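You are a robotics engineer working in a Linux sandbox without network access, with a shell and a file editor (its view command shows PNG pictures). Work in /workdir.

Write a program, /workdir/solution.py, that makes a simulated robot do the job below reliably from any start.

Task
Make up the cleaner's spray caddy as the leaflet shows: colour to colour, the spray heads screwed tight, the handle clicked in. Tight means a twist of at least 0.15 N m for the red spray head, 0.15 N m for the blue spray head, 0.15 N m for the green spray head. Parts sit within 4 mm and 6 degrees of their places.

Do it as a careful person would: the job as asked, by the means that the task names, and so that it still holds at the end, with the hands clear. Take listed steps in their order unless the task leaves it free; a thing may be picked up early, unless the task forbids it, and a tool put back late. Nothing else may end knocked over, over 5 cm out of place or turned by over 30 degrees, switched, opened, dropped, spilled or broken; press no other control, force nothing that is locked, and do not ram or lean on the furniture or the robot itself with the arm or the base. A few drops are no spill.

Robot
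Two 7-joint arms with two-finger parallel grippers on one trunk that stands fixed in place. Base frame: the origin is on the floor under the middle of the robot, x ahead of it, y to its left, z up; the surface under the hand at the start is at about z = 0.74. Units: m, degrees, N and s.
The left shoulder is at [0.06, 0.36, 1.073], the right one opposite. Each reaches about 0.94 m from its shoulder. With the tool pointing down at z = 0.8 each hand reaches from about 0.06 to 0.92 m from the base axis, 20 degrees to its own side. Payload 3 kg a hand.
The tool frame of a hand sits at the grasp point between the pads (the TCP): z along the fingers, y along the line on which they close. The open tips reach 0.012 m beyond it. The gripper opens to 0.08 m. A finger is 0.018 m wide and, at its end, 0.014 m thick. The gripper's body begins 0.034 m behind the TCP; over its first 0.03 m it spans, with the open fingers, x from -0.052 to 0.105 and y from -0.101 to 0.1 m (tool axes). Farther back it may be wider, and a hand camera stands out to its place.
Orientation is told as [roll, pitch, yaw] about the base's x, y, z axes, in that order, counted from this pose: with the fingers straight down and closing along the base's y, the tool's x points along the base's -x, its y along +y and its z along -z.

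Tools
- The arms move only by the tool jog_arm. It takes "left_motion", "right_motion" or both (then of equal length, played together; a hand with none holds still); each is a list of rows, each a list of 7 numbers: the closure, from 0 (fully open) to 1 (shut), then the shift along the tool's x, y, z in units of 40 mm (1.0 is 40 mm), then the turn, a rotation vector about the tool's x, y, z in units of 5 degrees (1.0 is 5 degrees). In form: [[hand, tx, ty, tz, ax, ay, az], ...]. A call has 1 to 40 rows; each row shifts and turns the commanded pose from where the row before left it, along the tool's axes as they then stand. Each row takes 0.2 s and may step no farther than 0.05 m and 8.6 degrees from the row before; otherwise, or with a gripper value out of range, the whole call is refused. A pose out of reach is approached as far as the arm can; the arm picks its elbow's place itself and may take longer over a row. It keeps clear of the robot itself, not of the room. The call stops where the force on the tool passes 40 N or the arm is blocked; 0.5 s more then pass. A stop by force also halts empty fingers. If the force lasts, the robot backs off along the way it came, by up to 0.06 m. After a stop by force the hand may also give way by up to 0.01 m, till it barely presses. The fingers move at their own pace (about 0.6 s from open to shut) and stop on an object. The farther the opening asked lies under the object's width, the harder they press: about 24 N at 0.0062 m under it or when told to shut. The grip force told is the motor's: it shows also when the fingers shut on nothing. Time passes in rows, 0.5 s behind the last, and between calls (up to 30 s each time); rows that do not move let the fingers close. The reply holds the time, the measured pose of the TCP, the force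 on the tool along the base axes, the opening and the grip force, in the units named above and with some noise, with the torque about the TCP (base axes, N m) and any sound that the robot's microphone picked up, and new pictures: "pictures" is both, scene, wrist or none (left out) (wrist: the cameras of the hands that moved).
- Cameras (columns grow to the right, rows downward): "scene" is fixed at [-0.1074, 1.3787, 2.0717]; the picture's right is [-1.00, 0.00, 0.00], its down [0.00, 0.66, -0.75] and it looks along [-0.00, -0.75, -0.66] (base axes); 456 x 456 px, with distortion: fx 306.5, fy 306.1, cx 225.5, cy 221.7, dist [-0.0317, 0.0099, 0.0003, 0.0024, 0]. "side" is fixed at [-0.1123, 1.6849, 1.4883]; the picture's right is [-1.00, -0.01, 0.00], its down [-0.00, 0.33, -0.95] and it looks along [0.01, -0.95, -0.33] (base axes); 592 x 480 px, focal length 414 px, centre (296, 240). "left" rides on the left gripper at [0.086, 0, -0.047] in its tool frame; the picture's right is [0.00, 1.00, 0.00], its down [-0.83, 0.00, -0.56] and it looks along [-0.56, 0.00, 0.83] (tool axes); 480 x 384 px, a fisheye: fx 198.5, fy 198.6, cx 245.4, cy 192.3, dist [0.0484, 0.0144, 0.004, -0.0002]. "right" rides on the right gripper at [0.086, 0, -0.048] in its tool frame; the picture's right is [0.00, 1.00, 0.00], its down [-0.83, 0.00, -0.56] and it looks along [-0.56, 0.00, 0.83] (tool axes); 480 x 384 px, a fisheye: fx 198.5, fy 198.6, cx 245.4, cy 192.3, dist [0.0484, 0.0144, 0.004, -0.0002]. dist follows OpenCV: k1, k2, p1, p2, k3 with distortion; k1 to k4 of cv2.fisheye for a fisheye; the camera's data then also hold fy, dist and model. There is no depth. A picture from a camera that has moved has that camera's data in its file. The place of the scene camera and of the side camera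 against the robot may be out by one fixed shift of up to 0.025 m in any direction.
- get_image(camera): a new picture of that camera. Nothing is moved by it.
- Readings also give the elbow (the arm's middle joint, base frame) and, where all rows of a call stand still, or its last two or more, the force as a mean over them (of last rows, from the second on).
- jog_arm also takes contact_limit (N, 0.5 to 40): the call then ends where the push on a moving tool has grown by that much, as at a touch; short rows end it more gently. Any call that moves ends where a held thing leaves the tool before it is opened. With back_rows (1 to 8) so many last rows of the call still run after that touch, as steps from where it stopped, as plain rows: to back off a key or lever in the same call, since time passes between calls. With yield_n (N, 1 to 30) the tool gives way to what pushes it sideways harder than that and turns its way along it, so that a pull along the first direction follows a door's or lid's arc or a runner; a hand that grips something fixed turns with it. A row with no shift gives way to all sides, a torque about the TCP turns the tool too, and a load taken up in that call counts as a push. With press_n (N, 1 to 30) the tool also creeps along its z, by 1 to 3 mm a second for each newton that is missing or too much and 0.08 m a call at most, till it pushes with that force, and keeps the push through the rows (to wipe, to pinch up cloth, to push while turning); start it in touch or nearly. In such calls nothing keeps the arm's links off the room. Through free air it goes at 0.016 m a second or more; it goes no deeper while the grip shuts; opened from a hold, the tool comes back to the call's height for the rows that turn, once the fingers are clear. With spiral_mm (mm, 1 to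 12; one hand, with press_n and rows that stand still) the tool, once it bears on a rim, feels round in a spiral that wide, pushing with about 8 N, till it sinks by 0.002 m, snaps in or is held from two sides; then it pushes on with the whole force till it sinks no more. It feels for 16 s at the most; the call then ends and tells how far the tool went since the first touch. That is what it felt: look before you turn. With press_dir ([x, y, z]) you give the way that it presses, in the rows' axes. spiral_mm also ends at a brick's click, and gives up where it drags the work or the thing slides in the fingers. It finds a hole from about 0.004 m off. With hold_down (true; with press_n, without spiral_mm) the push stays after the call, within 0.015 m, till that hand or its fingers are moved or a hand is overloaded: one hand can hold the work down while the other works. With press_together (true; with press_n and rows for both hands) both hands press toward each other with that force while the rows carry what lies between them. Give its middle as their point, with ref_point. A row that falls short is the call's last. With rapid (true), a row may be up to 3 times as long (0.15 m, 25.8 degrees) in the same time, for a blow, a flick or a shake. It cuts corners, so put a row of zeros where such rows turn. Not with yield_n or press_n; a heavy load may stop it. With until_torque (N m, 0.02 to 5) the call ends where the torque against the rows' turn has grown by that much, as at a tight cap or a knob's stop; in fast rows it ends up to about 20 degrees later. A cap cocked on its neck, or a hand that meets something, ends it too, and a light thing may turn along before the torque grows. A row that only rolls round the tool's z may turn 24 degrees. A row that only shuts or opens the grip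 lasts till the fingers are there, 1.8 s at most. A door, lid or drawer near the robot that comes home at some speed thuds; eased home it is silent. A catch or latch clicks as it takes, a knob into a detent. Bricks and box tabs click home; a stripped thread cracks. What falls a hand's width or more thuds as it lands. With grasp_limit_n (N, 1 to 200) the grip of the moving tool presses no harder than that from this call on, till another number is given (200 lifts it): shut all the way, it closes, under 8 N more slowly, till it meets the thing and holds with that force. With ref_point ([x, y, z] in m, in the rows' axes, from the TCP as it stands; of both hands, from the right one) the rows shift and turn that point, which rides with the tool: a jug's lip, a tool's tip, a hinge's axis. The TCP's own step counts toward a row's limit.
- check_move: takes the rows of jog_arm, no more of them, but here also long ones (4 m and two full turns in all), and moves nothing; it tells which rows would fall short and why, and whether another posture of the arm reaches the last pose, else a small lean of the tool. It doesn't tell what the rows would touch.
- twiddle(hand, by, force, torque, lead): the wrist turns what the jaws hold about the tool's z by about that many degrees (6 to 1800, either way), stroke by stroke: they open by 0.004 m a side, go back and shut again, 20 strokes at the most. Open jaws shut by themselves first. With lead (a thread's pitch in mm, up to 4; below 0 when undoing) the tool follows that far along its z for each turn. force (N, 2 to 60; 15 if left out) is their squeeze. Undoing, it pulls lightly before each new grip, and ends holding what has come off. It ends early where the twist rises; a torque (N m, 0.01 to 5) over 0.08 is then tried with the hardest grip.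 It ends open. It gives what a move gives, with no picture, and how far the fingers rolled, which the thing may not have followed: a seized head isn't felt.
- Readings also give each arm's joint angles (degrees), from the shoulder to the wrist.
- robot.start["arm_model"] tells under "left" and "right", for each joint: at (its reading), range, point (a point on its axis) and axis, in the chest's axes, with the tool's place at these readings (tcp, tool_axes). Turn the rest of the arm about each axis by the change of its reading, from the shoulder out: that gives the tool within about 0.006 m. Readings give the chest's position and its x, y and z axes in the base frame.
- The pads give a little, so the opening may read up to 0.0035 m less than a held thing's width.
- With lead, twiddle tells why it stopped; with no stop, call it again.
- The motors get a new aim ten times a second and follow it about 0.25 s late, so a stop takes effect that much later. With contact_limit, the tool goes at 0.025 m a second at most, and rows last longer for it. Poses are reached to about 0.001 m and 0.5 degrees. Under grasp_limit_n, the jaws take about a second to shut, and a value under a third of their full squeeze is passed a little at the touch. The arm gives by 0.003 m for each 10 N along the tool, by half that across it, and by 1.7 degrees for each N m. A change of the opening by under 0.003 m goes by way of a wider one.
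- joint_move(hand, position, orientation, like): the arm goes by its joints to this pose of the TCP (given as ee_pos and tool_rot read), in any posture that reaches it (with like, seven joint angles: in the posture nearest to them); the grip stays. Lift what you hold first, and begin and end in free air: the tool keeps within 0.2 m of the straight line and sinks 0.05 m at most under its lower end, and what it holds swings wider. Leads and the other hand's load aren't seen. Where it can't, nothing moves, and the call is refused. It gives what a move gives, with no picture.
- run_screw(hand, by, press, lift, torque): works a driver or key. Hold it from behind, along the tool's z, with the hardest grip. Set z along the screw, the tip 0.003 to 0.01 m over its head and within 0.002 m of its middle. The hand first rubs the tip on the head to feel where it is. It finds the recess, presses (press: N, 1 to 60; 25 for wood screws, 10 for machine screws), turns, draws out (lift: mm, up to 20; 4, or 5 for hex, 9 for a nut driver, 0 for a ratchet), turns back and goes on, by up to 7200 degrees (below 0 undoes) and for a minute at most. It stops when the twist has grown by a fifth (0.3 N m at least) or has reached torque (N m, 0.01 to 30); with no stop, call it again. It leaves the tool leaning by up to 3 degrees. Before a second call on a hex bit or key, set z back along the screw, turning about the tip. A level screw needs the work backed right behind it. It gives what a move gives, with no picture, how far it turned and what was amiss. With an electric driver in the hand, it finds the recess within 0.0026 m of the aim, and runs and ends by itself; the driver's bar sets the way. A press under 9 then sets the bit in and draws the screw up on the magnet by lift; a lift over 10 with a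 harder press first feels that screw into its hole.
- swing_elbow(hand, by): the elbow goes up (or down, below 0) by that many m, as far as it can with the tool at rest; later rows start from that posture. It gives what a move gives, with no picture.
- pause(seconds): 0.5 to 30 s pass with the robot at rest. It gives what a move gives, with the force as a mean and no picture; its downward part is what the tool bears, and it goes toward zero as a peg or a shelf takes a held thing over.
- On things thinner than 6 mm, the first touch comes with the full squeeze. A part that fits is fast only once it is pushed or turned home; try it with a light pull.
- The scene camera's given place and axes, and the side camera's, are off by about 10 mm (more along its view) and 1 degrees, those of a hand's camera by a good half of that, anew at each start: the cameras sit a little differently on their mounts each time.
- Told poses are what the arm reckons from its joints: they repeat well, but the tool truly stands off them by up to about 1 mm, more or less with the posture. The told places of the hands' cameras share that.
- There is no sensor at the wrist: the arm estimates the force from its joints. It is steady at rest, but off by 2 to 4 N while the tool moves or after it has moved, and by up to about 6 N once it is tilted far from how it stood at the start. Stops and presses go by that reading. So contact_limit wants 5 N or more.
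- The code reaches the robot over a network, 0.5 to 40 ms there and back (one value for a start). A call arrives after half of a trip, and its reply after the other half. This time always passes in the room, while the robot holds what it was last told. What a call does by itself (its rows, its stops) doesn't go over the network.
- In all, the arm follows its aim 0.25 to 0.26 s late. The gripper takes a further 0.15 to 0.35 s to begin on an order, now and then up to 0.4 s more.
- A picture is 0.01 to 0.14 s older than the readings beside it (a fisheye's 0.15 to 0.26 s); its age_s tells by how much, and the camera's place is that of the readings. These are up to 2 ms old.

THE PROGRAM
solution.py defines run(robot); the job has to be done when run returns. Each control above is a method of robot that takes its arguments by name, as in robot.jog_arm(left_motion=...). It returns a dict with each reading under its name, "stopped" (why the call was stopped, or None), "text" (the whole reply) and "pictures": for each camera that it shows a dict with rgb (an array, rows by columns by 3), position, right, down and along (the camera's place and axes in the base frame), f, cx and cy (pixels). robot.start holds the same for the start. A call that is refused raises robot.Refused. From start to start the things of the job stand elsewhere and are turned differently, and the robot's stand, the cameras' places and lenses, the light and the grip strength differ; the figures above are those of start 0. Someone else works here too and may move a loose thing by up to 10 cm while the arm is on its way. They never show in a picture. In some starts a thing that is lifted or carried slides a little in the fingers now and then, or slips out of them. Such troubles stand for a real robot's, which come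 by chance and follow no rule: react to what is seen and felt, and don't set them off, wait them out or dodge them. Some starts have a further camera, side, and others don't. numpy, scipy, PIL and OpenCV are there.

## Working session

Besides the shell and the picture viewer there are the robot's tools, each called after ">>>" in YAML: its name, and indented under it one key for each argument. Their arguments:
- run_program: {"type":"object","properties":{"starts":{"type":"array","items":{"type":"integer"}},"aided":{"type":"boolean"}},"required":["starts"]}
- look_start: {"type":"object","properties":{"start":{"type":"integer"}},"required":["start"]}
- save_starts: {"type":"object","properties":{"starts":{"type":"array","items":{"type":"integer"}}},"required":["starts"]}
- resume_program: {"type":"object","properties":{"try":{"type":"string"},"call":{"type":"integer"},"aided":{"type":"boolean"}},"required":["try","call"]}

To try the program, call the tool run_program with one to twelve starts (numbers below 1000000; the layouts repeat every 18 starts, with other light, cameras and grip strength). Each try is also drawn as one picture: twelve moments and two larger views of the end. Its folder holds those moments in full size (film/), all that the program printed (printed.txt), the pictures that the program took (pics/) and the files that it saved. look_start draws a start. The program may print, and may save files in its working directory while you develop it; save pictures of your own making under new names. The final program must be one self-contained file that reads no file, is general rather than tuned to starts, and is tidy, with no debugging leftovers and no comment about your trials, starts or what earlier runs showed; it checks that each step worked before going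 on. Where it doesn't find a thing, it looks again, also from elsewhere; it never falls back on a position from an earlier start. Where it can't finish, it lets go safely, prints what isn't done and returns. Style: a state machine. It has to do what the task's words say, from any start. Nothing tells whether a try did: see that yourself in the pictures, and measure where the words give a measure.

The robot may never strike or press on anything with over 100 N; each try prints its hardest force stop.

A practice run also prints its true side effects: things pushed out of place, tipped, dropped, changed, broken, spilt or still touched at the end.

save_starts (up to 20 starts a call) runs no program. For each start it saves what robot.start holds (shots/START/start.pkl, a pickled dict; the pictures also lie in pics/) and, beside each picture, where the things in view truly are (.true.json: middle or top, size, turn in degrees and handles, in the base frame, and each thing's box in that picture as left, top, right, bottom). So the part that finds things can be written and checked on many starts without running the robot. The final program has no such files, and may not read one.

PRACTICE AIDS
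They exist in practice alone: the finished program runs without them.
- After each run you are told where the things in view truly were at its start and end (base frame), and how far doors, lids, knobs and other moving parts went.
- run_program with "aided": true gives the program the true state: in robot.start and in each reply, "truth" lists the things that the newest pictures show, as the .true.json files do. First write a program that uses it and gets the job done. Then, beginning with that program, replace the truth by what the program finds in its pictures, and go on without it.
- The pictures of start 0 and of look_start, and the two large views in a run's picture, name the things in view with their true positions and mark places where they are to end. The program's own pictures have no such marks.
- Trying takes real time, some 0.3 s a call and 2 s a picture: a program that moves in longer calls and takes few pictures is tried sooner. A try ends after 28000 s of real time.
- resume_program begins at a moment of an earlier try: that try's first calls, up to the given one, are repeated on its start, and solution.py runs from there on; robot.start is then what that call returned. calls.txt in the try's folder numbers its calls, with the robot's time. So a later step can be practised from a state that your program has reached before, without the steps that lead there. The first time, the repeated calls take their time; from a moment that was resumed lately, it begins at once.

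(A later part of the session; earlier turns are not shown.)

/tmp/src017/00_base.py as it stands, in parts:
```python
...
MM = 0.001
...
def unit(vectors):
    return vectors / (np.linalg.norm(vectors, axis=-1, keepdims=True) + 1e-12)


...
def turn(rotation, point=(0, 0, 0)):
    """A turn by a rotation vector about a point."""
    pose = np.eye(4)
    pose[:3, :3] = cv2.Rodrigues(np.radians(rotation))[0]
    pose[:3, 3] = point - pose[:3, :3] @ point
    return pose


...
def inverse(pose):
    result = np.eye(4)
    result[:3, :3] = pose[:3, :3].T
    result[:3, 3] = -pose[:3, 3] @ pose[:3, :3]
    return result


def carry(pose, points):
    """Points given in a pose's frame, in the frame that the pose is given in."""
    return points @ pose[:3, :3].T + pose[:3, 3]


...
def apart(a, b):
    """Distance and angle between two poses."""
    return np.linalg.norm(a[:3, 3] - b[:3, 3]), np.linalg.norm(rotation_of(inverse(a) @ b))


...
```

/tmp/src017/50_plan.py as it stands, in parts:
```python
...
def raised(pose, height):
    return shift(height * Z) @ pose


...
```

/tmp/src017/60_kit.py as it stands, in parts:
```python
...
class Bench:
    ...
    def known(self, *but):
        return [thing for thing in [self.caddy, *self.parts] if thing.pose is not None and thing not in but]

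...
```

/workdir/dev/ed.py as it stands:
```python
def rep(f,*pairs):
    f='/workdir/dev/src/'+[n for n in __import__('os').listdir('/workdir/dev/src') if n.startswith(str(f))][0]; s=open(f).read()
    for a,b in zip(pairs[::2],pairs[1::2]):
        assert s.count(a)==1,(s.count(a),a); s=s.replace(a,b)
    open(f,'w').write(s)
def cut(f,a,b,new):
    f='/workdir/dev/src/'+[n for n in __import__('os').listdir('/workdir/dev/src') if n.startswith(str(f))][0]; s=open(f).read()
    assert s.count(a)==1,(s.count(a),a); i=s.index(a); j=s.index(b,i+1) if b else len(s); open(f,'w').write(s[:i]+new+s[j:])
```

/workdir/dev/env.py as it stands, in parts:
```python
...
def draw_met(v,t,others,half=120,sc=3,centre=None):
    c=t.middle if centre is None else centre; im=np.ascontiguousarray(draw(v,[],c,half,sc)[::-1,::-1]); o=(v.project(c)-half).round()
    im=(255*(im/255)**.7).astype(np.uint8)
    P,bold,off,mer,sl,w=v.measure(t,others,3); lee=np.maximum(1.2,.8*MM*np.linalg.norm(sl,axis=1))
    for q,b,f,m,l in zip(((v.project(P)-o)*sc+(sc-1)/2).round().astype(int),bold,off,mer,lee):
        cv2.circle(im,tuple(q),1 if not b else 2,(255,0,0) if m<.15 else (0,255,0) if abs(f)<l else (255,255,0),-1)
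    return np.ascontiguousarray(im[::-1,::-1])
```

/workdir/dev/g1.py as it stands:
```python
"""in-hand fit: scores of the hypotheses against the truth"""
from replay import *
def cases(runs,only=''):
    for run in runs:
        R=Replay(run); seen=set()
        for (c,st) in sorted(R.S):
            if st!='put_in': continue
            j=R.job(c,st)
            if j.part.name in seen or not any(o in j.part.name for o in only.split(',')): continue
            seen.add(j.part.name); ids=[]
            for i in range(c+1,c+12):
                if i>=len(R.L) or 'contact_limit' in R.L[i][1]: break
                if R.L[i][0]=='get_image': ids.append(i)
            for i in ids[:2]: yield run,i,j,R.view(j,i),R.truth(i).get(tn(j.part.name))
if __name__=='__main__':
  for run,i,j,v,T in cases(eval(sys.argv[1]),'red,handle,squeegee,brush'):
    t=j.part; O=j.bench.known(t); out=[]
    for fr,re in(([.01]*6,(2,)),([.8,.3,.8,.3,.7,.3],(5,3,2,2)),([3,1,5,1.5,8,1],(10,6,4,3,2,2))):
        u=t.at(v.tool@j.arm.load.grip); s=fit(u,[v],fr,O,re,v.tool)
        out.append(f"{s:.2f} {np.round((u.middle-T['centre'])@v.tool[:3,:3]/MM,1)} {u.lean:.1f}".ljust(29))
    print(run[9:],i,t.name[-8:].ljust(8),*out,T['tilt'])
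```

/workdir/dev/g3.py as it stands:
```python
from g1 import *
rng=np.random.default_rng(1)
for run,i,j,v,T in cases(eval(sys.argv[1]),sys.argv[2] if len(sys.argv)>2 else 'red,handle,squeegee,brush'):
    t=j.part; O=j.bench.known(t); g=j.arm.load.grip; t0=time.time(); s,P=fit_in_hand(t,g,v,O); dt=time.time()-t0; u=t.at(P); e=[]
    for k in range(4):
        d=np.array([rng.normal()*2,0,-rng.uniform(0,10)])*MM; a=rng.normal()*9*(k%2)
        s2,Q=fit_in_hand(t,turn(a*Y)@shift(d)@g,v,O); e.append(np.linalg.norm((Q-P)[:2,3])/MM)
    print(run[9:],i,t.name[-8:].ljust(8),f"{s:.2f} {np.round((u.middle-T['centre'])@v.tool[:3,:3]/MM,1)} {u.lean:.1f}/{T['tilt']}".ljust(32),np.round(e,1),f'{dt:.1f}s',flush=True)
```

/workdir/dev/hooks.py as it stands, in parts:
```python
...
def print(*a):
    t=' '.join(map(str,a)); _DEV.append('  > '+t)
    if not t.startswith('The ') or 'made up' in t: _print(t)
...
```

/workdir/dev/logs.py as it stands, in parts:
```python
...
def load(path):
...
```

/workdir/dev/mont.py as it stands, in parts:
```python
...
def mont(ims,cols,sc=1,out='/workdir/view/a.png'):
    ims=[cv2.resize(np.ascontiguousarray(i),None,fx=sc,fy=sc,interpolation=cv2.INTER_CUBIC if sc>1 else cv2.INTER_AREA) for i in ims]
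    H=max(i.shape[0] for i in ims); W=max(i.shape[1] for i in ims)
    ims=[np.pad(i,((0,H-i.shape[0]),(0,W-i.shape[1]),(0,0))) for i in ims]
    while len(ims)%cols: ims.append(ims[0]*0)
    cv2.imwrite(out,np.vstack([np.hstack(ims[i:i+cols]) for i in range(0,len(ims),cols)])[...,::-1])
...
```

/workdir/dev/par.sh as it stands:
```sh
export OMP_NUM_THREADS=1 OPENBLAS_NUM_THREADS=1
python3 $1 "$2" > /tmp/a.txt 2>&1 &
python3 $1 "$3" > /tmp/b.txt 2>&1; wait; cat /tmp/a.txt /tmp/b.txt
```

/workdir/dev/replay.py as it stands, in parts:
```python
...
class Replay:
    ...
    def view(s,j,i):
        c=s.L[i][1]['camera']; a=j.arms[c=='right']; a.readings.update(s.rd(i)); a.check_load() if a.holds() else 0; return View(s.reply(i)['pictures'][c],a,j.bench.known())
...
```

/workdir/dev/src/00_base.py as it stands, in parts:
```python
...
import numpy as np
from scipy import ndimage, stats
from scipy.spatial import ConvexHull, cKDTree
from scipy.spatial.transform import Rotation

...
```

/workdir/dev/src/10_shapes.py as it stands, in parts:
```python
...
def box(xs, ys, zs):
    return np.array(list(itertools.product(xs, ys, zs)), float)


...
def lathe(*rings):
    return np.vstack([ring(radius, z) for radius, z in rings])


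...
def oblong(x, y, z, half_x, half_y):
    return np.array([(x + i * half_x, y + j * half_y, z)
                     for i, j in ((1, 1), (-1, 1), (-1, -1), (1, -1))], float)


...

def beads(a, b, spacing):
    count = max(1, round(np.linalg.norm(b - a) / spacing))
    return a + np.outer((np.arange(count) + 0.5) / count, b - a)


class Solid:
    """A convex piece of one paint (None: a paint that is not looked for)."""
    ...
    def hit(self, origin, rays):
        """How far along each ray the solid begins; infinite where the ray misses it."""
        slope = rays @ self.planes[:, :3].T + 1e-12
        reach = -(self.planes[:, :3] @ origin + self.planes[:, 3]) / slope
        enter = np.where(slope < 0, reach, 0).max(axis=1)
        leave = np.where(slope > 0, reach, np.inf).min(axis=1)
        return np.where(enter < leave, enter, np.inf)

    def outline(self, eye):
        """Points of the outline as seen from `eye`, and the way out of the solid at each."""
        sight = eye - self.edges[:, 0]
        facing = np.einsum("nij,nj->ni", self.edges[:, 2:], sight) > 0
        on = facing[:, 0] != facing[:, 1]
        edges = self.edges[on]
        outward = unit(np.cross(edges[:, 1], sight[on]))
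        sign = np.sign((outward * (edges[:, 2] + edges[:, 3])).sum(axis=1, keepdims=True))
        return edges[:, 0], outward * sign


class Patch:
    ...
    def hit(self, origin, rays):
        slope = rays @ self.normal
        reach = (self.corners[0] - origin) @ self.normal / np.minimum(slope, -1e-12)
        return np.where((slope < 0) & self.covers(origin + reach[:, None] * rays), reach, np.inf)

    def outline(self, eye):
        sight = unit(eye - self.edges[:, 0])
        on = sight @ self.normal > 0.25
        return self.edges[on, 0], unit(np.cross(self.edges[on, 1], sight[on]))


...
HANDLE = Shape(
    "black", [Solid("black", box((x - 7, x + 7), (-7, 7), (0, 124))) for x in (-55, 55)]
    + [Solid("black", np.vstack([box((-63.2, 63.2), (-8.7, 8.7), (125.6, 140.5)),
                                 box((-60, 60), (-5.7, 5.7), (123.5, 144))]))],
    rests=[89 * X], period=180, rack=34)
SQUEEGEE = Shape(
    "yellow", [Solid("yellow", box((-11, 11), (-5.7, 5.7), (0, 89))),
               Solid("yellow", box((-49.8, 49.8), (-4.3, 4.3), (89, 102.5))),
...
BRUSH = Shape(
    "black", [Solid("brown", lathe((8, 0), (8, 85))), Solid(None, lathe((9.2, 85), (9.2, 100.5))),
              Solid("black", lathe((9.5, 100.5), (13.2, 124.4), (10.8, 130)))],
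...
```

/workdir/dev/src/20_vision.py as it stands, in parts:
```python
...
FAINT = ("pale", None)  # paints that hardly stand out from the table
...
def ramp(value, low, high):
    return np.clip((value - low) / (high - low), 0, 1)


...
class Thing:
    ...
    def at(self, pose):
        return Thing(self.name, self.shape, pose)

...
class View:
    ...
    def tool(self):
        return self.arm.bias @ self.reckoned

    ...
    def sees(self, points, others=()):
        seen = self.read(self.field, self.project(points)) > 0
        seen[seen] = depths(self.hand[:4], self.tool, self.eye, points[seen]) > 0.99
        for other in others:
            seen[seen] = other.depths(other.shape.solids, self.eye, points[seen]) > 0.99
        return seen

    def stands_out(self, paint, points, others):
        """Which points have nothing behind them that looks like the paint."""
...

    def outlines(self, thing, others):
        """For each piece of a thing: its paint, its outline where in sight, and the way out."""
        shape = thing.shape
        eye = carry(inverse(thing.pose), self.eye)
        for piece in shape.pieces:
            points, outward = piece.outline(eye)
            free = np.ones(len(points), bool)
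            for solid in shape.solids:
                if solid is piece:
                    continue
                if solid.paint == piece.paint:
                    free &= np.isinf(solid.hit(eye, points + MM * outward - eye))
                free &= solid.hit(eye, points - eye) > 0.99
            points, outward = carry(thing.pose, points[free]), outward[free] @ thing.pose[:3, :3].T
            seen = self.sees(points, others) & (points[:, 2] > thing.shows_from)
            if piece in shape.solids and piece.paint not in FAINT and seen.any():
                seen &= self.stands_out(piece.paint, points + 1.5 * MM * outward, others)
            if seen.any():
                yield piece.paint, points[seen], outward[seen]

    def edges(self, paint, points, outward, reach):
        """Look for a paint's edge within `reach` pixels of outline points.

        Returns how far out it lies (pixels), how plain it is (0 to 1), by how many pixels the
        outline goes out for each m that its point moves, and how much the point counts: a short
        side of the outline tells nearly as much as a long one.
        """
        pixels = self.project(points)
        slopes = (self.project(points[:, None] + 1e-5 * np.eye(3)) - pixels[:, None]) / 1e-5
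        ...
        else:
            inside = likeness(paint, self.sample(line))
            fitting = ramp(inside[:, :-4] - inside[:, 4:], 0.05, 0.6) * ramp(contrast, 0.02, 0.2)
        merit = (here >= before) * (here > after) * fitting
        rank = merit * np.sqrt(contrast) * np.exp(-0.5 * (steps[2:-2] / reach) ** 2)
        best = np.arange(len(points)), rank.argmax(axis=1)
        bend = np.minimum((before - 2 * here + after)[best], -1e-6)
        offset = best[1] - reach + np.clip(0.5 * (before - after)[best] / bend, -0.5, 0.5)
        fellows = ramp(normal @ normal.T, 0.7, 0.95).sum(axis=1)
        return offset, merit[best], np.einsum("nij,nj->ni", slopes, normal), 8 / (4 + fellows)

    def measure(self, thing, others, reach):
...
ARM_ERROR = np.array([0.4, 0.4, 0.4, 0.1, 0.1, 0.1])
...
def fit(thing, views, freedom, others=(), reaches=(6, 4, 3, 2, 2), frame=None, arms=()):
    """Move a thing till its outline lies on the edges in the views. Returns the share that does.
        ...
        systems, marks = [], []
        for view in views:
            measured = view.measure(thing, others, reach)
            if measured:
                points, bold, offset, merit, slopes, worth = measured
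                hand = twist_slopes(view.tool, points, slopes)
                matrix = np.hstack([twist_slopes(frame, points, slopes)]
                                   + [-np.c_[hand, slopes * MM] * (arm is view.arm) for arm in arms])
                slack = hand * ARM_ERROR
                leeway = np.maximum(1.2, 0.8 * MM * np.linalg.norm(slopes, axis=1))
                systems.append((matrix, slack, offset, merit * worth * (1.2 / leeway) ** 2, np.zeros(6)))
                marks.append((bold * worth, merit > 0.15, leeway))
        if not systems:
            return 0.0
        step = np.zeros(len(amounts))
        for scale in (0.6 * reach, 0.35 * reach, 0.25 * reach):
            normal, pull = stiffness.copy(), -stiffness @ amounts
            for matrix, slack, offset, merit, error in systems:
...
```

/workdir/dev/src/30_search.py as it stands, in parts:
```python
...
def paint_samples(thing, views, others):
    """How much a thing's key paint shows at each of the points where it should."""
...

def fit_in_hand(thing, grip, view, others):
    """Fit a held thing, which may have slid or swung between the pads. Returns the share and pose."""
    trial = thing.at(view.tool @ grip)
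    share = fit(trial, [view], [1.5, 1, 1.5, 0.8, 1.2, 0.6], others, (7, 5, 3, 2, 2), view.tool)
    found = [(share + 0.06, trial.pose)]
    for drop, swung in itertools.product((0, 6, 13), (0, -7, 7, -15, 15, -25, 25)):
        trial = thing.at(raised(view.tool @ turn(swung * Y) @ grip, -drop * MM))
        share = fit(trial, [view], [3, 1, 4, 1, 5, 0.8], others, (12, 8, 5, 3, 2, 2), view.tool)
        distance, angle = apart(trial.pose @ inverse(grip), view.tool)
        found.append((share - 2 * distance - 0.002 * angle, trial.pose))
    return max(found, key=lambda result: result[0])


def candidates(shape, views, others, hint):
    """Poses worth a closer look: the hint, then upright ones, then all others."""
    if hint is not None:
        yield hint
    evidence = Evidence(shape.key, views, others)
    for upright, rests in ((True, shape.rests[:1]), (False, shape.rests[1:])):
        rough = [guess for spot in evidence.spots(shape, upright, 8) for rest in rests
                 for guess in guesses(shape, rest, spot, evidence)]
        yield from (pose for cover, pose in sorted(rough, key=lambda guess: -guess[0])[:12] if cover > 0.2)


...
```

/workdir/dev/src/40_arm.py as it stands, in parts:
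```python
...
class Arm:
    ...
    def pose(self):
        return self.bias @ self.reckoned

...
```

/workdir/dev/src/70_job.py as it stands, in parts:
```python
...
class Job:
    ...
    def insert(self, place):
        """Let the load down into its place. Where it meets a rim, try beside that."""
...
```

View /workdir/view/a.png

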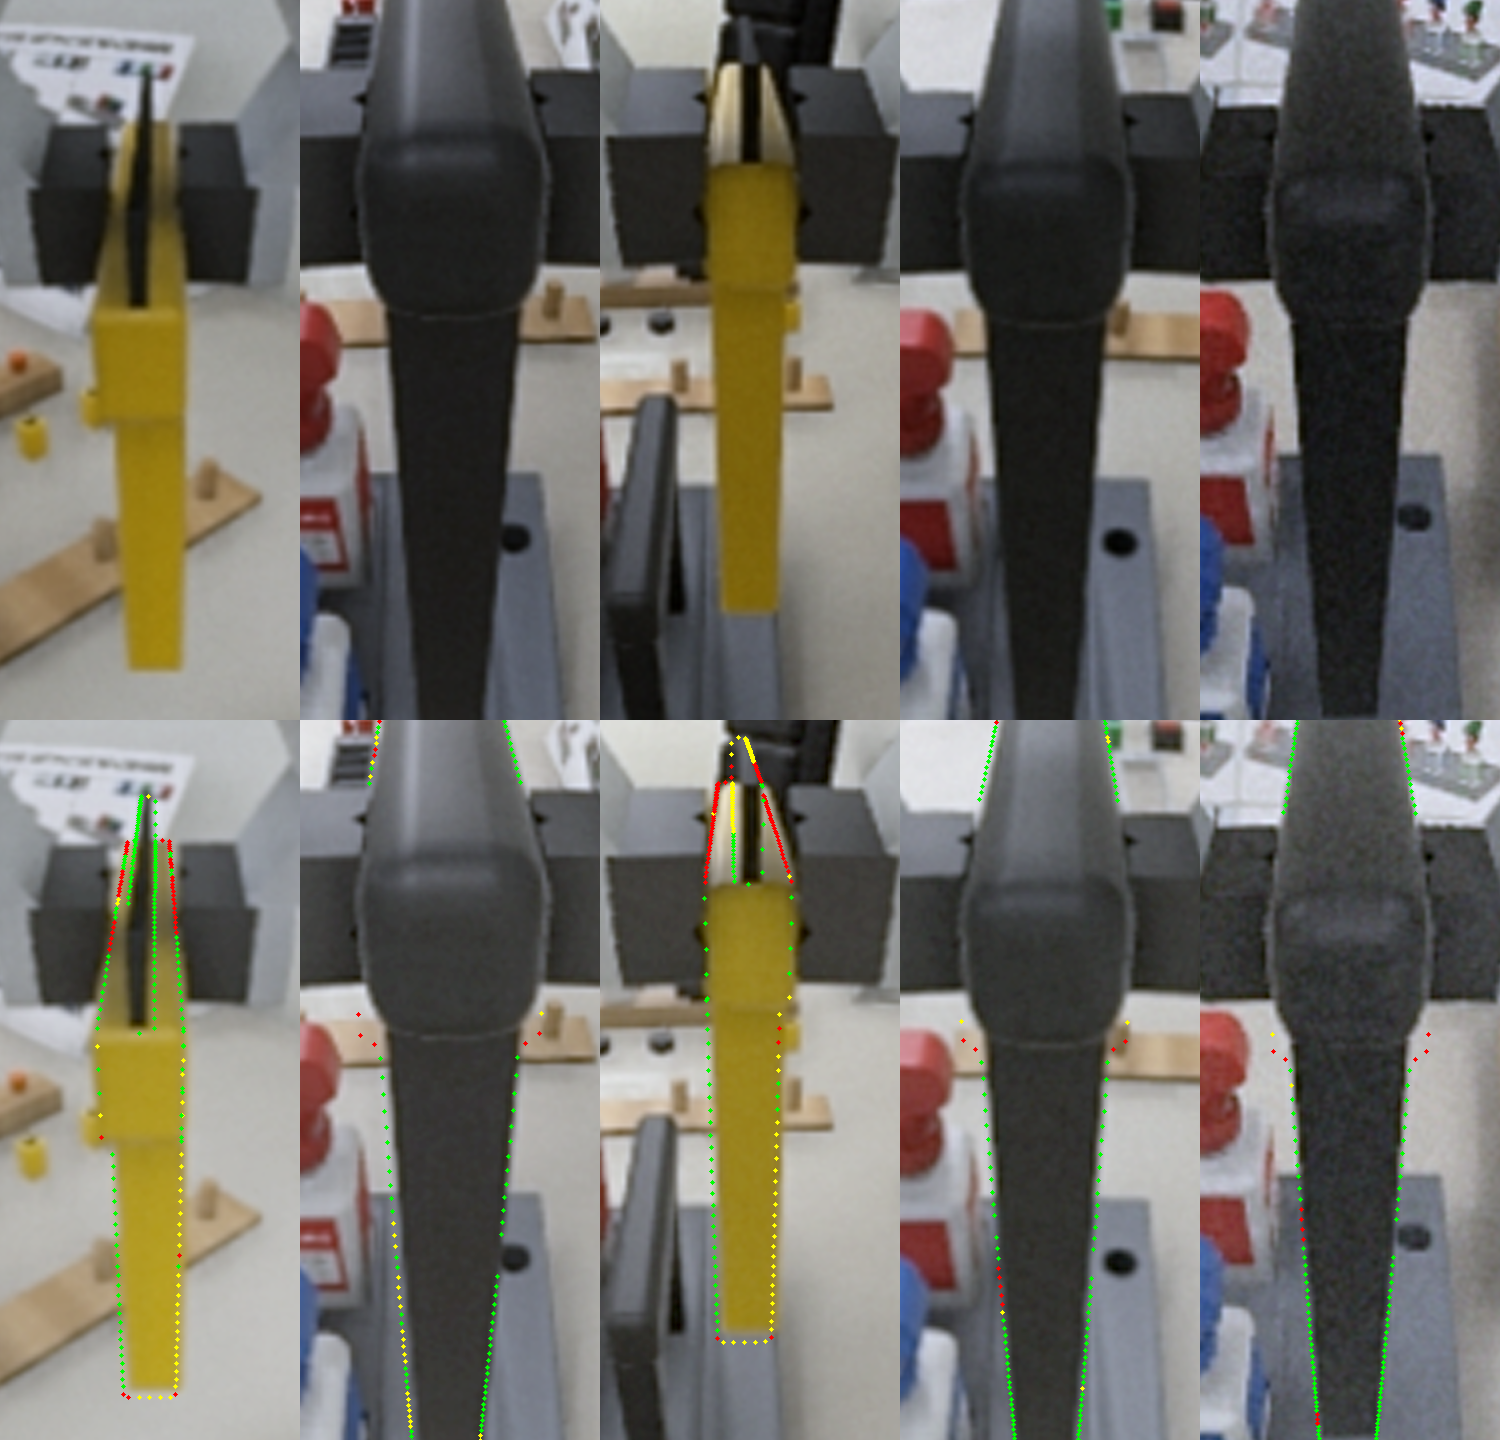

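```bash
cd /workdir/dev; export OMP_NUM_THREADS=1 OPENBLAS_NUM_THREADS=1; cat > /tmp/e2.py <<'E'
import sys; sys.path.insert(0,'/workdir/dev')
from ed import *
rep(10,'''def beads(''','''def peg(x, half_x, half_y, height):
    """An upright bar with a tapered foot."""
    return np.vstack([oblong(x, 0, 0, half_x - 2, half_y - 2), oblong(x, 0, 3.5, half_x, half_y),
                      oblong(x, 0, height, half_x, half_y)])


def beads(''','''[Solid("black", box((x - 7, x + 7), (-7, 7), (0, 124))) for x in (-55, 55)]
    + [Solid("black", np.vstack([box((-63.2, 63.2), (-8.7, 8.7), (125.6, 140.5)),
                                 box((-60, 60), (-5.7, 5.7), (123.5, 144))]))],''',
'''[Solid("black", peg(x, 6.9, 6.9, 125)) for x in (-55, 55)]
    + [Solid("black", np.vstack([box((-59 - x, 59 + x), (-4.9 - y, 4.9 + y), (128 - z, 140 + z))
                                 for x, y, z in ((4, 1, 1), (1, 4, 1), (1, 1, 4))]))],''',
'''Solid("yellow", box((-11, 11), (-5.7, 5.7), (0, 89)))''','''Solid("yellow", peg(0, 11, 5.6, 89))''')
rep(20,'''        fellows = ramp(normal @ normal.T, 0.7, 0.95).sum(axis=1)
        return offset, merit[best], np.einsum("nij,nj->ni", slopes, normal), 8 / (4 + fellows)
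''','''        length = 1 / ramp(cdist(pixels, pixels), 1.5, 0).sum(axis=1)
        worth = 8 * length / (4 + ramp(normal @ normal.T, 0.7, 0.95) @ length)
        return offset, merit[best], np.einsum("nij,nj->ni", slopes, normal), worth
''')
rep(0,'from scipy import ndimage, stats','from scipy import ndimage','from scipy.spatial.transform','from scipy.spatial.distance import cdist\nfrom scipy.spatial.transform')
cut(30,'def fit_in_hand','def candidates','''def fit_in_hand(thing, grip, view, others):
    """Fit a held thing. Returns the share and pose.

    Most likely it sits as it did; it may have slid down between the pads, and least likely it
    has swung about them.
    """
    trial = thing.at(view.tool @ grip)
    share = fit(trial, [view], [1, 0.3, 1, 0.6, 0.5, 0.5], others, (5, 3, 2, 2), view.tool)
    found = [(share + 0.06, trial.pose)]
    for drop in range(3, 17, 3):
        trial = thing.at(raised(view.tool @ grip, -drop * MM))
        share = fit(trial, [view], [1.2, 0.3, 2, 0.6, 0.6, 0.5], others, (6, 4, 3, 2, 2), view.tool)
        found.append((share, trial.pose))
    for drop, swung in itertools.product((0, 6, 13), (0, -7, 7, -15, 15, -25, 25)):
        if max(share for share, _ in found) < 0.75:
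            trial = thing.at(raised(view.tool @ turn(swung * Y) @ grip, -drop * MM))
            share = fit(trial, [view], [3, 0.5, 4, 1, 5, 0.8], others, (12, 8, 5, 3, 2, 2), view.tool)
            distance, angle = apart(trial.pose @ inverse(grip), view.tool)
            found.append((share - 0.06 - 2 * distance - 0.002 * angle, trial.pose))
    return max(found, key=lambda result: result[0])


''')
rep(20,'''                slack = hand * ARM_ERROR
''','''                slack = hand * ARM_ERROR * (len(views) > 1)
''')
E
python3 /tmp/e2.py; sh par.sh g3.py "['017_start%d'%s for s in (1,3,4,6,10)]" "['017_start%d'%s for s in (7,8,9,16,17)]" | awk 'NR%2==1'
```

```text
1 57 d bottle 0.92 [-0.  -0.7 -1.5] 0.4/0      [0.1 0.3 0.2 0.4] 0.2s
1 124 d refill 0.96 [-0.4  0.7  0.2] 0.4/1      [0.4 2.9 1.4 0.2] 0.2s
1 215 ray head 0.94 [-0.8 -0.4  0.5] 0.2/0      [0.4 2.9 0.5 1.6] 0.2s
1 422 handle   0.90 [0.3 0.3 1. ] 0.2/0         [0.4 0.3 0.  0.2] 0.1s
1 450 squeegee 0.74 [0.2 0.2 0.1] 0.1/0         [1.7 2.2 0.9 2. ] 0.7s
1 473 brush    0.69 [-0.8 -0.1 -0.8] 1.4/1      [0.4 0.2 0.3 0.2] 0.5s
3 56 d bottle 0.95 [-0.7 -0.3 -0.8] 0.5/0      [0.  0.3 0.  0.2] 0.2s
3 123 d refill 0.74 [-0.   0.1  0.1] 0.3/1      [1.6 0.6 1.6 0.3] 0.8s
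3 285 ray head 0.95 [-0.1  0.5 -0.6] 0.2/0      [0.7 0.2 0.1 1. ] 0.2s
3 483 handle   0.65 [ 1.2 -0.8 -0.1] 0.4/0      [0.  0.2 0.3 0.4] 1.0s
3 564 squeegee 0.61 [13.3 -0.8  5.8] 12.2/1     [0.2 1.8 2.4 0.9] 0.7s
4 56 d bottle 0.95 [ 0.4  0.1 -0.7] 0.1/0      [0.1 0.1 0.2 0.1] 0.2s
4 125 d refill 0.72 [ 0.7 -0.5 -1.2] 0.1/0      [4.4 0.4 1.5 5.1] 0.8s
4 197 ray head 0.88 [ 0.5  0.7 -0.3] 0.0/0      [0.2 0.8 0.4 0.1] 0.2s
4 394 handle   0.67 [ 1.6 -0.2 -1.3] 0.2/0      [0.4 0.1 0.9 0.4] 0.7s
4 422 squeegee 0.71 [ 1.  -0.3 -2. ] 0.7/1      [ 0.6  0.3  2.3 36.1] 0.6s
4 445 brush    0.97 [-0.4 -0.4 -0.6] 0.6/1      [0.  0.4 0.6 0.9] 0.1s
6 56 d bottle 0.95 [ 0.1 -0.6 -0.2] 0.5/1      [0.1 0.4 0.1 0.3] 0.2s
6 124 d refill 0.89 [ 0.2  0.7 -1.1] 0.1/0      [0.9 0.5 0.  1. ] 0.2s
6 231 ray head 0.96 [-0.9 -0.6  0.4] 0.1/0      [0.5 1.1 0.  0.4] 0.2s
6 574 handle   0.71 [ 0.7 -0.2 -0.9] 0.1/0      [0.1 0.6 0.5 0.4] 0.9s
6 656 squeegee 0.72 [ 0.7 -0.8 -0.8] 0.3/0      [0.8 6.8 0.6 0.5] 0.9s
6 679 brush    0.86 [-0.6  0.7 -0.8] 0.8/1      [0.8 1.  0.9 0.9] 0.1s
10 56 d bottle 0.95 [ 0.3 -0.4 -0.6] 0.2/0      [0.1 0.2 0.2 0.2] 0.2s
10 124 d refill 0.74 [ 0.   0.5 -1. ] 0.1/0      [1.2 1.9 2.4 0.3] 0.9s
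10 251 ray head 0.80 [-0.5  0.3 -0.4] 0.3/0      [0.9 0.6 0.3 0.9] 0.2s
7 55 d bottle 0.95 [-0.   0.2 -1. ] 0.6/1      [0.  0.3 0.1 0.3] 0.2s
7 123 d refill 0.96 [ 0.3 -0.5 -0.6] 0.2/0      [0.8 1.6 0.6 0.4] 0.1s
7 198 ray head 0.94 [ 0.6  0.1 -0.1] 0.2/0      [0.1 0.9 0.2 1.4] 0.2s
7 542 handle   0.78 [ 1.2 -0.1 -0.1] 0.2/0      [0.2 1.1 0.  0.2] 0.2s
7 599 squeegee 0.72 [-1.1  0.4 -0.4] 0.3/0      [ 1.6 12.5  2.8  5.2] 0.7s
8 57 d bottle 0.95 [-0.  -0.2 -0.9] 0.1/0      [0.3 0.1 0.1 0. ] 0.2s
8 126 d refill 0.91 [-0.2  0.3 -0.5] 0.4/1      [0.4 0.8 0.3 0.5] 0.1s
8 200 ray head 0.95 [-0.8  0.2  0.2] 0.1/0      [0.1 0.9 0.9 1.6] 0.2s
8 465 handle   0.80 [ 0.1 -0.1 -0.1] 0.5/0      [0.8 0.3 0.3 1.3] 0.2s
8 493 squeegee 0.76 [0.2 0.3 0.6] 0.3/0         [0.6 0.5 0.7 0.4] 0.2s
8 516 brush    0.91 [-1.3 -0.3  0.4] 0.8/1      [0.8 0.2 0.5 0.1] 0.1s
9 55 d bottle 0.95 [-0.5  0.7 -0.3] 0.2/0      [0.3 0.9 0.2 1. ] 0.2s
9 125 d refill 0.97 [-0.3  0.5 -0.1] 0.2/0      [0.3 0.1 0.9 2.2] 0.1s
9 217 ray head 0.95 [-0.3  0.   0.2] 0.3/0      [1.8 0.2 0.2 0.3] 0.2s
9 439 handle   0.85 [0.8 0.1 1.3] 0.3/0         [0.7 0.1 0.9 0.3] 0.1s
9 471 squeegee 0.70 [-0.1  0.1 -0.5] 0.7/1      [0.5 0.8 1.5 0.9] 0.7s
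9 495 brush    0.86 [-0.2  0.3  0.1] 0.1/0      [0.4 0.8 0.6 1.5] 0.1s
16 56 d bottle 0.95 [ 0.4 -0.2 -1.1] 0.1/0      [0.1 0.1 0.  0.1] 0.1s
16 123 d refill 0.74 [-0.1 -0.3 -0.5] 0.2/0      [0.3 1.8 0.7 2.7] 0.7s
16 196 ray head 0.66 [ 0.1  0.6 -0.5] 1.7/0      [0.4 1.6 2.3 0.1] 0.8s
16 547 handle   0.87 [-0.1  0.5 -0.5] 0.2/0      [0.8 0.3 1.  0.2] 0.2s
16 575 squeegee 0.79 [-0.4  0.2 -0.4] 0.3/0      [ 2.6  6.   0.6 10.8] 0.2s
17 57 d bottle 0.95 [-0.   0.4 -1.4] 0.4/1      [0.  0.8 0.  0.2] 0.2s
17 125 d refill 0.87 [-0.4 -0.  -1.1] 0.1/0      [0.  0.6 0.5 2.4] 0.2s
17 198 ray head 0.94 [ 0.3 -0.1 -0.8] 0.1/0      [0.1 1.2 0.5 1.2] 0.2s
17 407 handle   0.75 [ 0.  -0.8 -0. ] 0.1/0      [1.3 0.4 0.6 0.1] 0.2s
17 486 squeegee 0.75 [ 0.1 -0.6 -1. ] 0.5/0      [ 0.4 47.1  4.6  2.3] 0.2s
17 509 brush    0.98 [-1.2 -0.2 -0.4] 0.3/0      [0.9 8.2 0.5 8. ] 0.1s
```

```bash
cd /workdir/dev; cat hop.py; cat sl.py; python3 sl.py 01[67] 2>&1 | tail -30
```

```text
"""hop.py PREFIX: where the pushes of each insertion ended, against the last one, in the tool's level axes"""
from replay import *
import os
for d in sorted(glob.glob(f'/workdir/runs/{sys.argv[1]}*')):
    run=os.path.basename(d); R=Replay(run); keys=sorted(R.S)
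    for c,st in keys:
        if st!='put_in': continue
        s=R.S[c,st]; name,g,grip,_=s['arms'][s['arm']]['load']; side=('left','right')[s['arm']]; end=min([k for k,_ in keys if k>c]+[len(R.L)-1])
        if sys.argv[2] not in name: continue
        T=[FakeArm(side).set(r).pose for n,k,r in R.L[c+1:end+1] if 'contact_limit' in k]
        if len(T)<2: continue
        x=unit(T[-1][:3,0]*(1,1,0)); M=np.c_[x,np.cross(Z,x),Z]
        print(run[9:],c,name[:5],side[0],'back' if grip[0,0]<0 else 'front',f'lean {angle_between(T[-1][:3,2],-Z):.0f}',' '.join('(%.1f %.1f|%.1f)'%tuple((p-T[0])[:3,3]@M/MM) for p in T))
"""true shifts of the load in the fingers, against the grip reckoned at the pick"""
from replay import *
import os
for d in sorted(glob.glob(f'/workdir/runs/{sys.argv[1]}*')):
    run=os.path.basename(d); R=Replay(run); keys=sorted(R.S); prev=None
    for (c,st) in keys:
        was,prev=prev,st if st!='choose' else prev
        if st not in('put_in','set_aside') or was!='pick': continue
        s=R.S[c,st]; side=('left','right')[s['arm']]; name,g,grip,_=s['arms'][s['arm']]['load']; sh=SH[tn(name)]; ref=carry(grip,sh.middle); rt=0
        for i in range(c,min(c+90,len(R.L))):
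            n,k,r=R.L[i]
            if side+'_motion' in k and n=='jog_arm' and k[side+'_motion'][0][0]<1: break
            if n!='get_image': continue
            rd=R.rd(i); tool=FakeArm(side).set(rd).pose; T=[t for t in r.get('truth',[]) if t['name']==tn(name)]
            if rd[side+'_gripper_width']<.5*g['width']: break
            if not T: continue
            now=carry(inverse(tool),np.array(T[0]['centre'])); P=tool@grip; dt=T[0]['tilt']-angle_between(P[:3,2],Z)
            if np.linalg.norm(now-ref)>2.2*MM or 2.5<abs(dt-rt)<45: print(run[9:],i,name,f'lean {angle_between(tool[:3,2],-Z):.0f}',np.round((now-ref)/MM,1),f'tilt {dt-rt:.0f}'); ref=now; rt=dt
0 269 red spray head lean 0 [ 2.3 -0.1 -0.1] tilt -0
0 348 blue spray head lean 0 [2.2 0.2 0. ] tilt -0
0 433 green spray head lean 30 [ 2.2 -0.6  0.9] tilt -0
0 524 squeegee lean 15 [-3.5 -0.5  0.4] tilt -0
0 612 brush lean 6 [ 1.9 -1.1 -0.7] tilt 3
0 614 brush lean 2 [1.3 0.6 0.4] tilt -3
11 423 squeegee lean 15 [-3.1  1.5 -0.1] tilt -0
2 164 red refill lean 0 [1.2 0.1 4. ] tilt -0
2 182 blue refill lean 0 [ 1.3 -1.1  4.5] tilt 1
2 221 red spray head lean 35 [-6.2 -0.6  4.5] tilt 1
2 314 blue spray head lean 48 [ 2.1 -0.9  2. ] tilt 7
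5 109 red refill lean 0 [-1.5 -0.9  1.5] tilt 1
1 193 green refill lean 3 [-1.  -0.1  0.1] tilt -3
14 171 green refill lean 0 [-1.7 -0.5  2.7] tilt 1
15 167 blue refill lean 0 [-1.5  0.   5.9] tilt -0
3 571 squeegee lean 27 [-2.3  1.6  0.4] tilt 1
3 591 squeegee lean 35 [-2.  -0.5 -0.9] tilt 3
3 596 squeegee lean 36 [-6.9  0.2 -6. ] tilt 7
4 394 handle lean 0 [-2.3  0.3  0.8] tilt -0
4 422 squeegee lean 15 [-1.5 -0.   1.9] tilt 0
6 295 blue spray head lean 0 [14.8  0.1 21.3] tilt 29
6 679 brush lean 15 [ 2.5 -0.5 11.6] tilt 1
8 152 blue refill lean 1 [ 2.4  0.5 -0.5] tilt -1
```

```bash
cd /workdir/dev; export OMP_NUM_THREADS=1 OPENBLAS_NUM_THREADS=1; cat > g2.py <<'E'
from g1 import *
ims=[]; want=eval(sys.argv[1]); low=[]
for run in dict(want):
  for _,i,j,v,T in cases([run]):
    if (run,i) not in want: continue
    t=j.part; O=j.bench.known(t); u=t.at(v.tool@j.arm.load.grip); s=fit(u,[v],[1,.3,1,.6,.5,.5],O,(5,3,2,2),v.tool); s2,P=fit_in_hand(t,j.arm.load.grip,v,O); print(round(s,2),round(s2,2))
    for L,w in((ims,u),(low,t.at(P))): L.append(draw_met(v,w,O,centre=carry(v.tool,Z*.025),half=110,sc=3)[:,180:-180])
mont(ims+low,len(ims))
E
python3 g2.py "[('017_start3',123),('017_start3',483),('017_start3',564),('017_start16',196),('017_start1',473)]"
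```

```text
0.68 0.74
0.59 0.65
0.51 0.61
0.56 0.66
0.61 0.69
```

View /workdir/view/a.png

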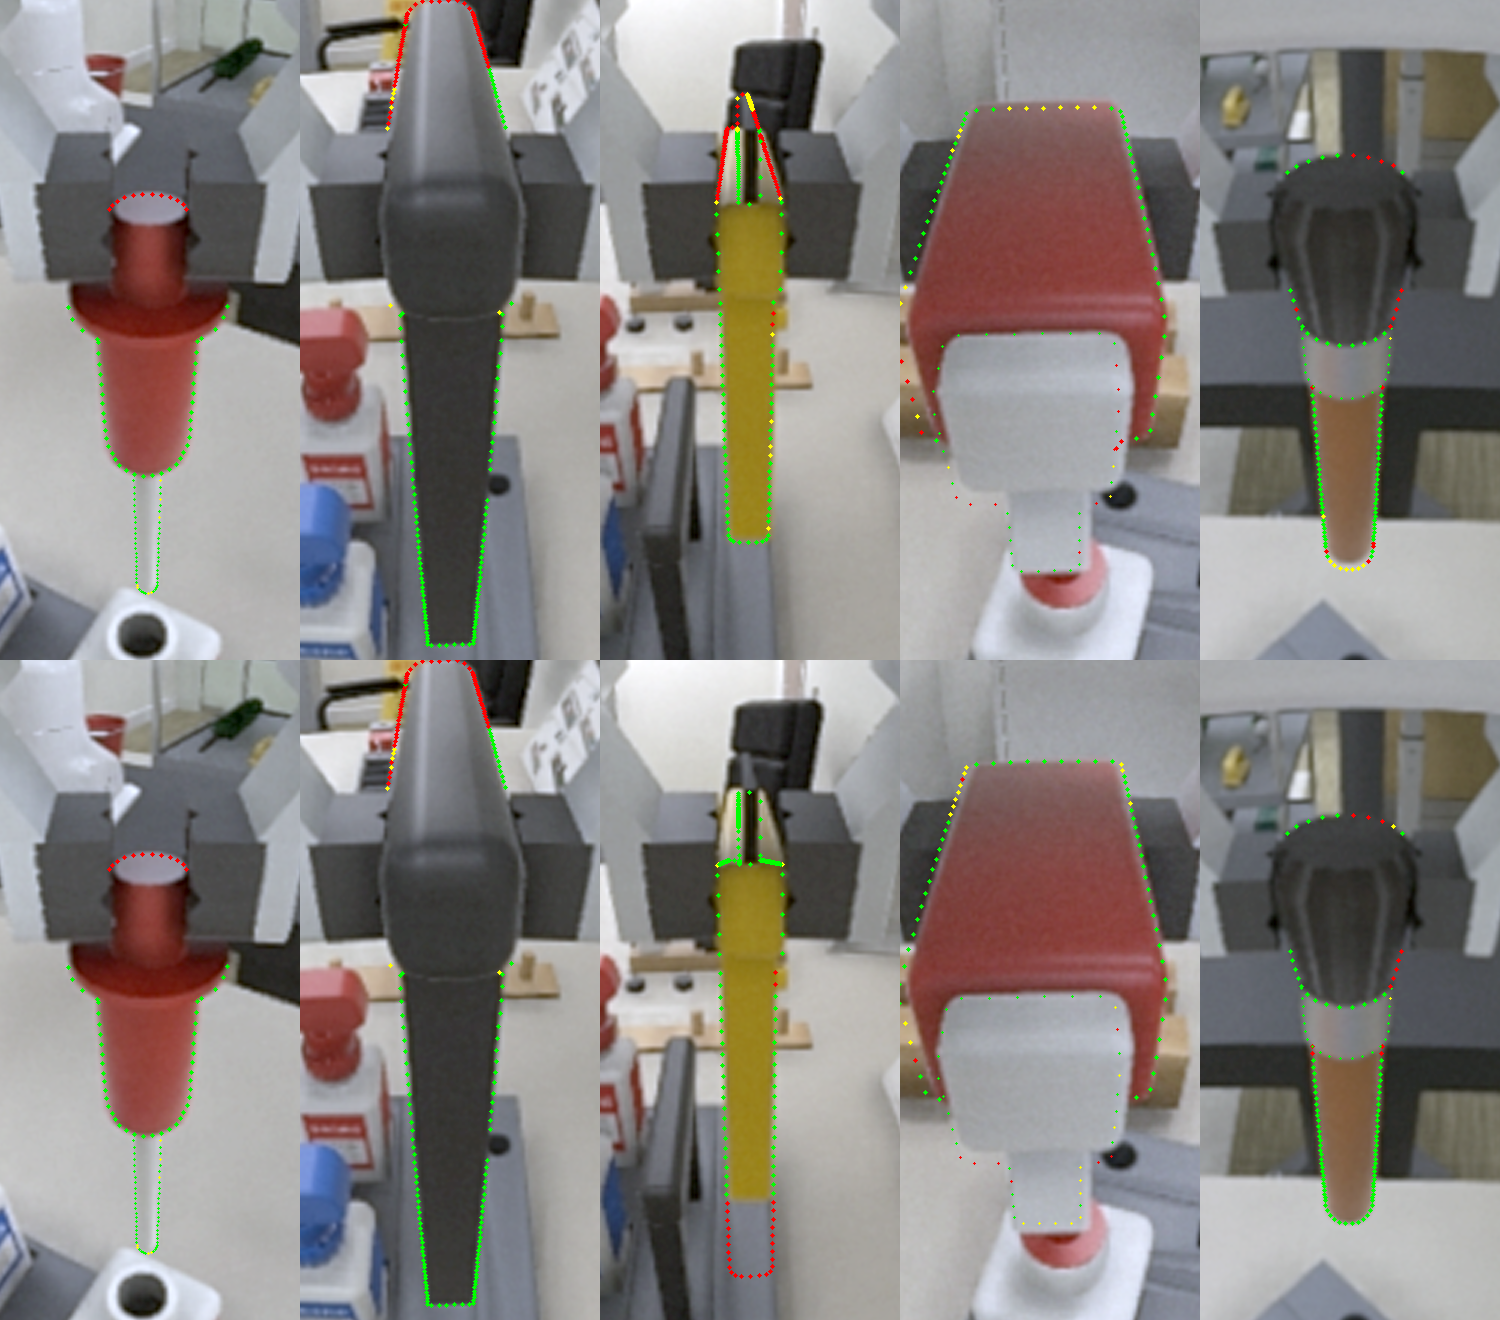

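```bash
cd /workdir/dev; export OMP_NUM_THREADS=1 OPENBLAS_NUM_THREADS=1; cat > /tmp/e3.py <<'E'
import sys; sys.path.insert(0,'/workdir/dev')
from ed import *
rep(10,'''        """Points of the outline as seen from `eye`, and the way out of the solid at each."""
''','''        """Points of the outline as seen from `eye`, the way out of the solid at each, and the
        normal of the flat face that ends there (zero on a round one)."""
''','''        return edges[:, 0], outward * sign
''','''        sharp = (edges[:, 2] * edges[:, 3]).sum(axis=1, keepdims=True) < 0.8
        return edges[:, 0], outward * sign, sharp * np.where(facing[on, :1], edges[:, 2], edges[:, 3])
''','''        return self.edges[on, 0], unit(np.cross(self.edges[on, 1], sight[on]))
''','''        return self.edges[on, 0], unit(np.cross(self.edges[on, 1], sight[on])), 0 * sight[on]
''','lathe((8, 0), (8, 85))','lathe((6, 0), (7.9, 3.5), (7.9, 85))')
cut(20,'    def outlines(','    def edges(','''    def outlines(self, thing, others):
        """For each piece of a thing: its paint, its outline where in sight, and the way out.

        A top face that is seen at a glancing angle mirrors the light and shows no paint.
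        """
        shape, axes = thing.shape, thing.pose[:3, :3]
        eye = carry(inverse(thing.pose), self.eye)
        for piece in shape.pieces:
            points, outward, faces = piece.outline(eye)
            free = np.ones(len(points), bool)
            for solid in shape.solids:
                if solid is piece:
                    continue
                if solid.paint == piece.paint:
                    free &= np.isinf(solid.hit(eye, points + MM * outward - eye))
                free &= solid.hit(eye, points - eye) > 0.99
            glare = ((faces @ axes[2] > 0.6) & ((faces * unit(eye - points)).sum(axis=1) < 0.52))[free]
            points, outward = carry(thing.pose, points[free]), outward[free] @ axes.T
            seen = self.sees(points, others) & (points[:, 2] > thing.shows_from)
            if piece in shape.solids and piece.paint not in FAINT and seen.any():
                seen &= self.stands_out(piece.paint, points + 1.5 * MM * outward, others)
            for paint, some in ((piece.paint, seen & ~glare), (None, seen & glare)):
                if some.any():
                    yield paint, points[some], outward[some]

''')
cut(30,'def fit_in_hand','def candidates','''def fit_in_hand(thing, grip, view, others):
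    """Fit a held thing. Returns how well it matches, and its pose.

    Most likely it sits as it did; it may have slid down between the pads, and least likely it
    has swung about them.
    """

    def attempt(drop, swung, freedom, reaches):
        trial = thing.at(raised(view.tool @ turn(swung * Y) @ grip, -drop * MM))
        share = fit(trial, [view], freedom, others, reaches, view.tool)
        samples = paint_samples(trial, [view], others)
        distance, angle = apart(trial.pose @ inverse(grip), view.tool)
        doubt = 0.06 * (drop > 0) + 2 * distance + 0.1 * ramp(angle, 1, 5)
        return share * (sum(samples) + 10) / (len(samples) + 10) - doubt, trial.pose

    found = [attempt(drop, 0, [1, 0.3, 1 + (drop > 0), 0.6, 0.5, 0.8], (7, 5, 3, 2, 2))
             for drop in range(0, 17, 4)]
    if max(score for score, _ in found) < 0.7:
        found += [attempt(drop, swung, [3, 0.5, 4, 1, 5, 0.8], (12, 8, 5, 3, 2, 2))
                  for drop in (1, 7, 13) for swung in (0, -7, 7, -15, 15, -25, 25)]
    return max(found, key=lambda result: result[0])


''')
E
python3 /tmp/e3.py; sh par.sh g3.py "['017_start%d'%s for s in (1,3,4,6,10)]" "['017_start%d'%s for s in (7,8,9,16,17)]" | grep -v bottle| awk 'NR%2==1'
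```

```text
1 124 d refill 0.83 [-0.5  0.7  0.4] 0.4/1      [0.4 0.2 1.9 0.4] 0.2s
1 215 ray head 0.83 [-0.7 -0.4  0.3] 0.2/0      [0.7 1.3 0.1 1.8] 0.2s
1 422 handle   0.82 [0.4 0.4 0.9] 0.2/0         [0.3 0.8 0.4 0.4] 0.2s
1 450 squeegee 0.64 [ 0.2  0.2 -0. ] 0.1/0      [1.9 2.9 6.  1.7] 1.0s
1 473 brush    0.76 [-0.5 -0.1 -0.3] 0.5/1      [0.6 0.1 1.5 1.1] 0.1s
3 123 d refill 0.77 [ 0.   0.1 -0.1] 0.3/1      [1.5 1.2 0.8 2.1] 0.2s
3 285 ray head 0.75 [-0.1  0.5 -0.7] 0.2/0      [0.3 0.2 0.6 0.8] 0.2s
3 483 handle   0.64 [ 1.2 -0.8 -0.2] 0.3/0      [0.2 0.2 0.3 0.3] 1.0s
3 564 squeegee 0.82 [ 0.9 -0.7 -0.7] 0.4/1      [0.5 0.1 0.9 0.8] 0.2s
4 125 d refill 0.75 [ 0.6 -0.5 -1. ] 0.1/0      [1.8 1.3 1.6 1.2] 0.2s
4 197 ray head 0.68 [ 0.5  0.7 -0.5] 0.0/0      [0.5 0.1 0.2 0.3] 1.1s
4 394 handle   0.67 [ 1.6 -0.2 -1.1] 0.2/0      [0.7 0.1 0.9 3.5] 1.1s
4 422 squeegee 0.76 [ 1.  -0.3 -2. ] 0.7/1      [0.9 0.4 2.3 0.4] 0.2s
4 445 brush    0.90 [ 0.4 -0.4 -0.8] 0.2/1      [0.2 0.5 0.5 0. ] 0.1s
6 124 d refill 0.84 [ 0.2  0.7 -1.1] 0.1/0      [0.1 0.  1.  1. ] 0.2s
6 231 ray head 0.77 [-0.7 -0.6  0.4] 0.1/0      [0.2 0.1 0.3 0.3] 0.2s
6 574 handle   0.59 [ 0.6 -0.3 -0.7] 0.1/0      [0.2 0.4 0.8 0.7] 1.1s
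6 656 squeegee 0.82 [ 0.6 -0.9 -0.7] 0.3/0      [0.9 0.2 0.9 1.1] 0.2s
6 679 brush    0.80 [ 0.2  0.8 -1.1] 0.6/1      [0.3 0.2 1.9 0.8] 0.1s
10 124 d refill 0.73 [-0.   0.5 -1. ] 0.1/0      [0.5 0.  2.4 0.8] 0.2s
10 251 ray head 0.55 [-0.1  0.3 -0.7] 0.2/0      [0.6 0.8 0.8 2.2] 1.0s
7 123 d refill 0.83 [ 0.3 -0.5 -0.7] 0.2/0      [3.1 3.6 1.3 0.3] 0.2s
7 198 ray head 0.82 [ 0.6  0.1 -0.1] 0.2/0      [0.1 0.9 0.2 0.9] 0.2s
7 542 handle   0.66 [ 1.2 -0.3 -0.1] 0.2/0      [0.1 0.5 0.3 0.2] 1.1s
7 599 squeegee 0.58 [-1.1  0.4 -0.4] 0.2/0      [ 1.5 12.2  2.8 12.5] 1.1s
8 126 d refill 0.84 [-0.2  0.3 -0.5] 0.4/1      [1.8 0.4 0.2 0. ] 0.2s
8 200 ray head 0.73 [-0.8  0.2  0.2] 0.2/0      [0.6 0.9 0.5 0.5] 0.2s
8 465 handle   0.71 [ 0.1 -0.2 -0.1] 0.5/0      [0.7 0.2 0.7 0.9] 0.2s
8 493 squeegee 0.82 [0.3 0.3 0.6] 0.3/0         [0.8 0.3 0.4 0.2] 0.2s
8 516 brush    0.90 [-0.1 -0.4  0.6] 0.8/1      [0.7 0.5 0.6 0.4] 0.1s
9 125 d refill 0.86 [-0.4  0.5  0. ] 0.2/0      [1.1 0.4 1.2 3.3] 0.2s
9 217 ray head 0.80 [-0.2  0.   0.2] 0.3/0      [0.  0.4 1.  0.2] 0.2s
9 439 handle   0.71 [0.9 0.1 1.2] 0.3/0         [0.7 0.3 0.9 1. ] 0.2s
9 471 squeegee 0.66 [-0.1  0.1 -0.6] 0.7/1      [0.5 1.7 1.5 1. ] 0.9s
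9 495 brush    0.80 [0.  0.3 0.1] 0.1/0         [0.5 0.5 1.6 0.1] 0.1s
16 123 d refill 0.68 [ 0.  -0.3  0. ] 1.1/0      [1.1 0.  0.1 0.3] 1.0s
16 196 ray head 0.53 [-0.8  0.6  0.2] 3.0/0      [0.1 0.2 0.4 0.3] 1.1s
16 547 handle   0.87 [-0.1  0.5 -0.5] 0.2/0      [0.2 0.3 0.6 0.5] 0.2s
16 575 squeegee 0.56 [-0.8  0.2 -0.4] 0.3/0      [ 2.4  8.4  1.  10.4] 0.9s
17 125 d refill 0.76 [-0.5 -0.  -1. ] 0.2/0      [0.  0.7 0.6 1. ] 0.1s
17 198 ray head 0.68 [ 0.4 -0.1 -0.9] 0.1/0      [0.4 0.7 1.8 0.1] 0.9s
17 407 handle   0.68 [ 0.  -0.9 -0.2] 0.1/0      [1.3 1.7 2.  0.2] 1.0s
17 486 squeegee 0.87 [ 0.1 -0.6 -0.9] 0.5/0      [0.4 0.1 4.6 1.8] 0.1s
17 509 brush    0.89 [-0.6 -0.1 -0.5] 0.3/0      [0.8 0.3 0.  0.2] 0.1s
```

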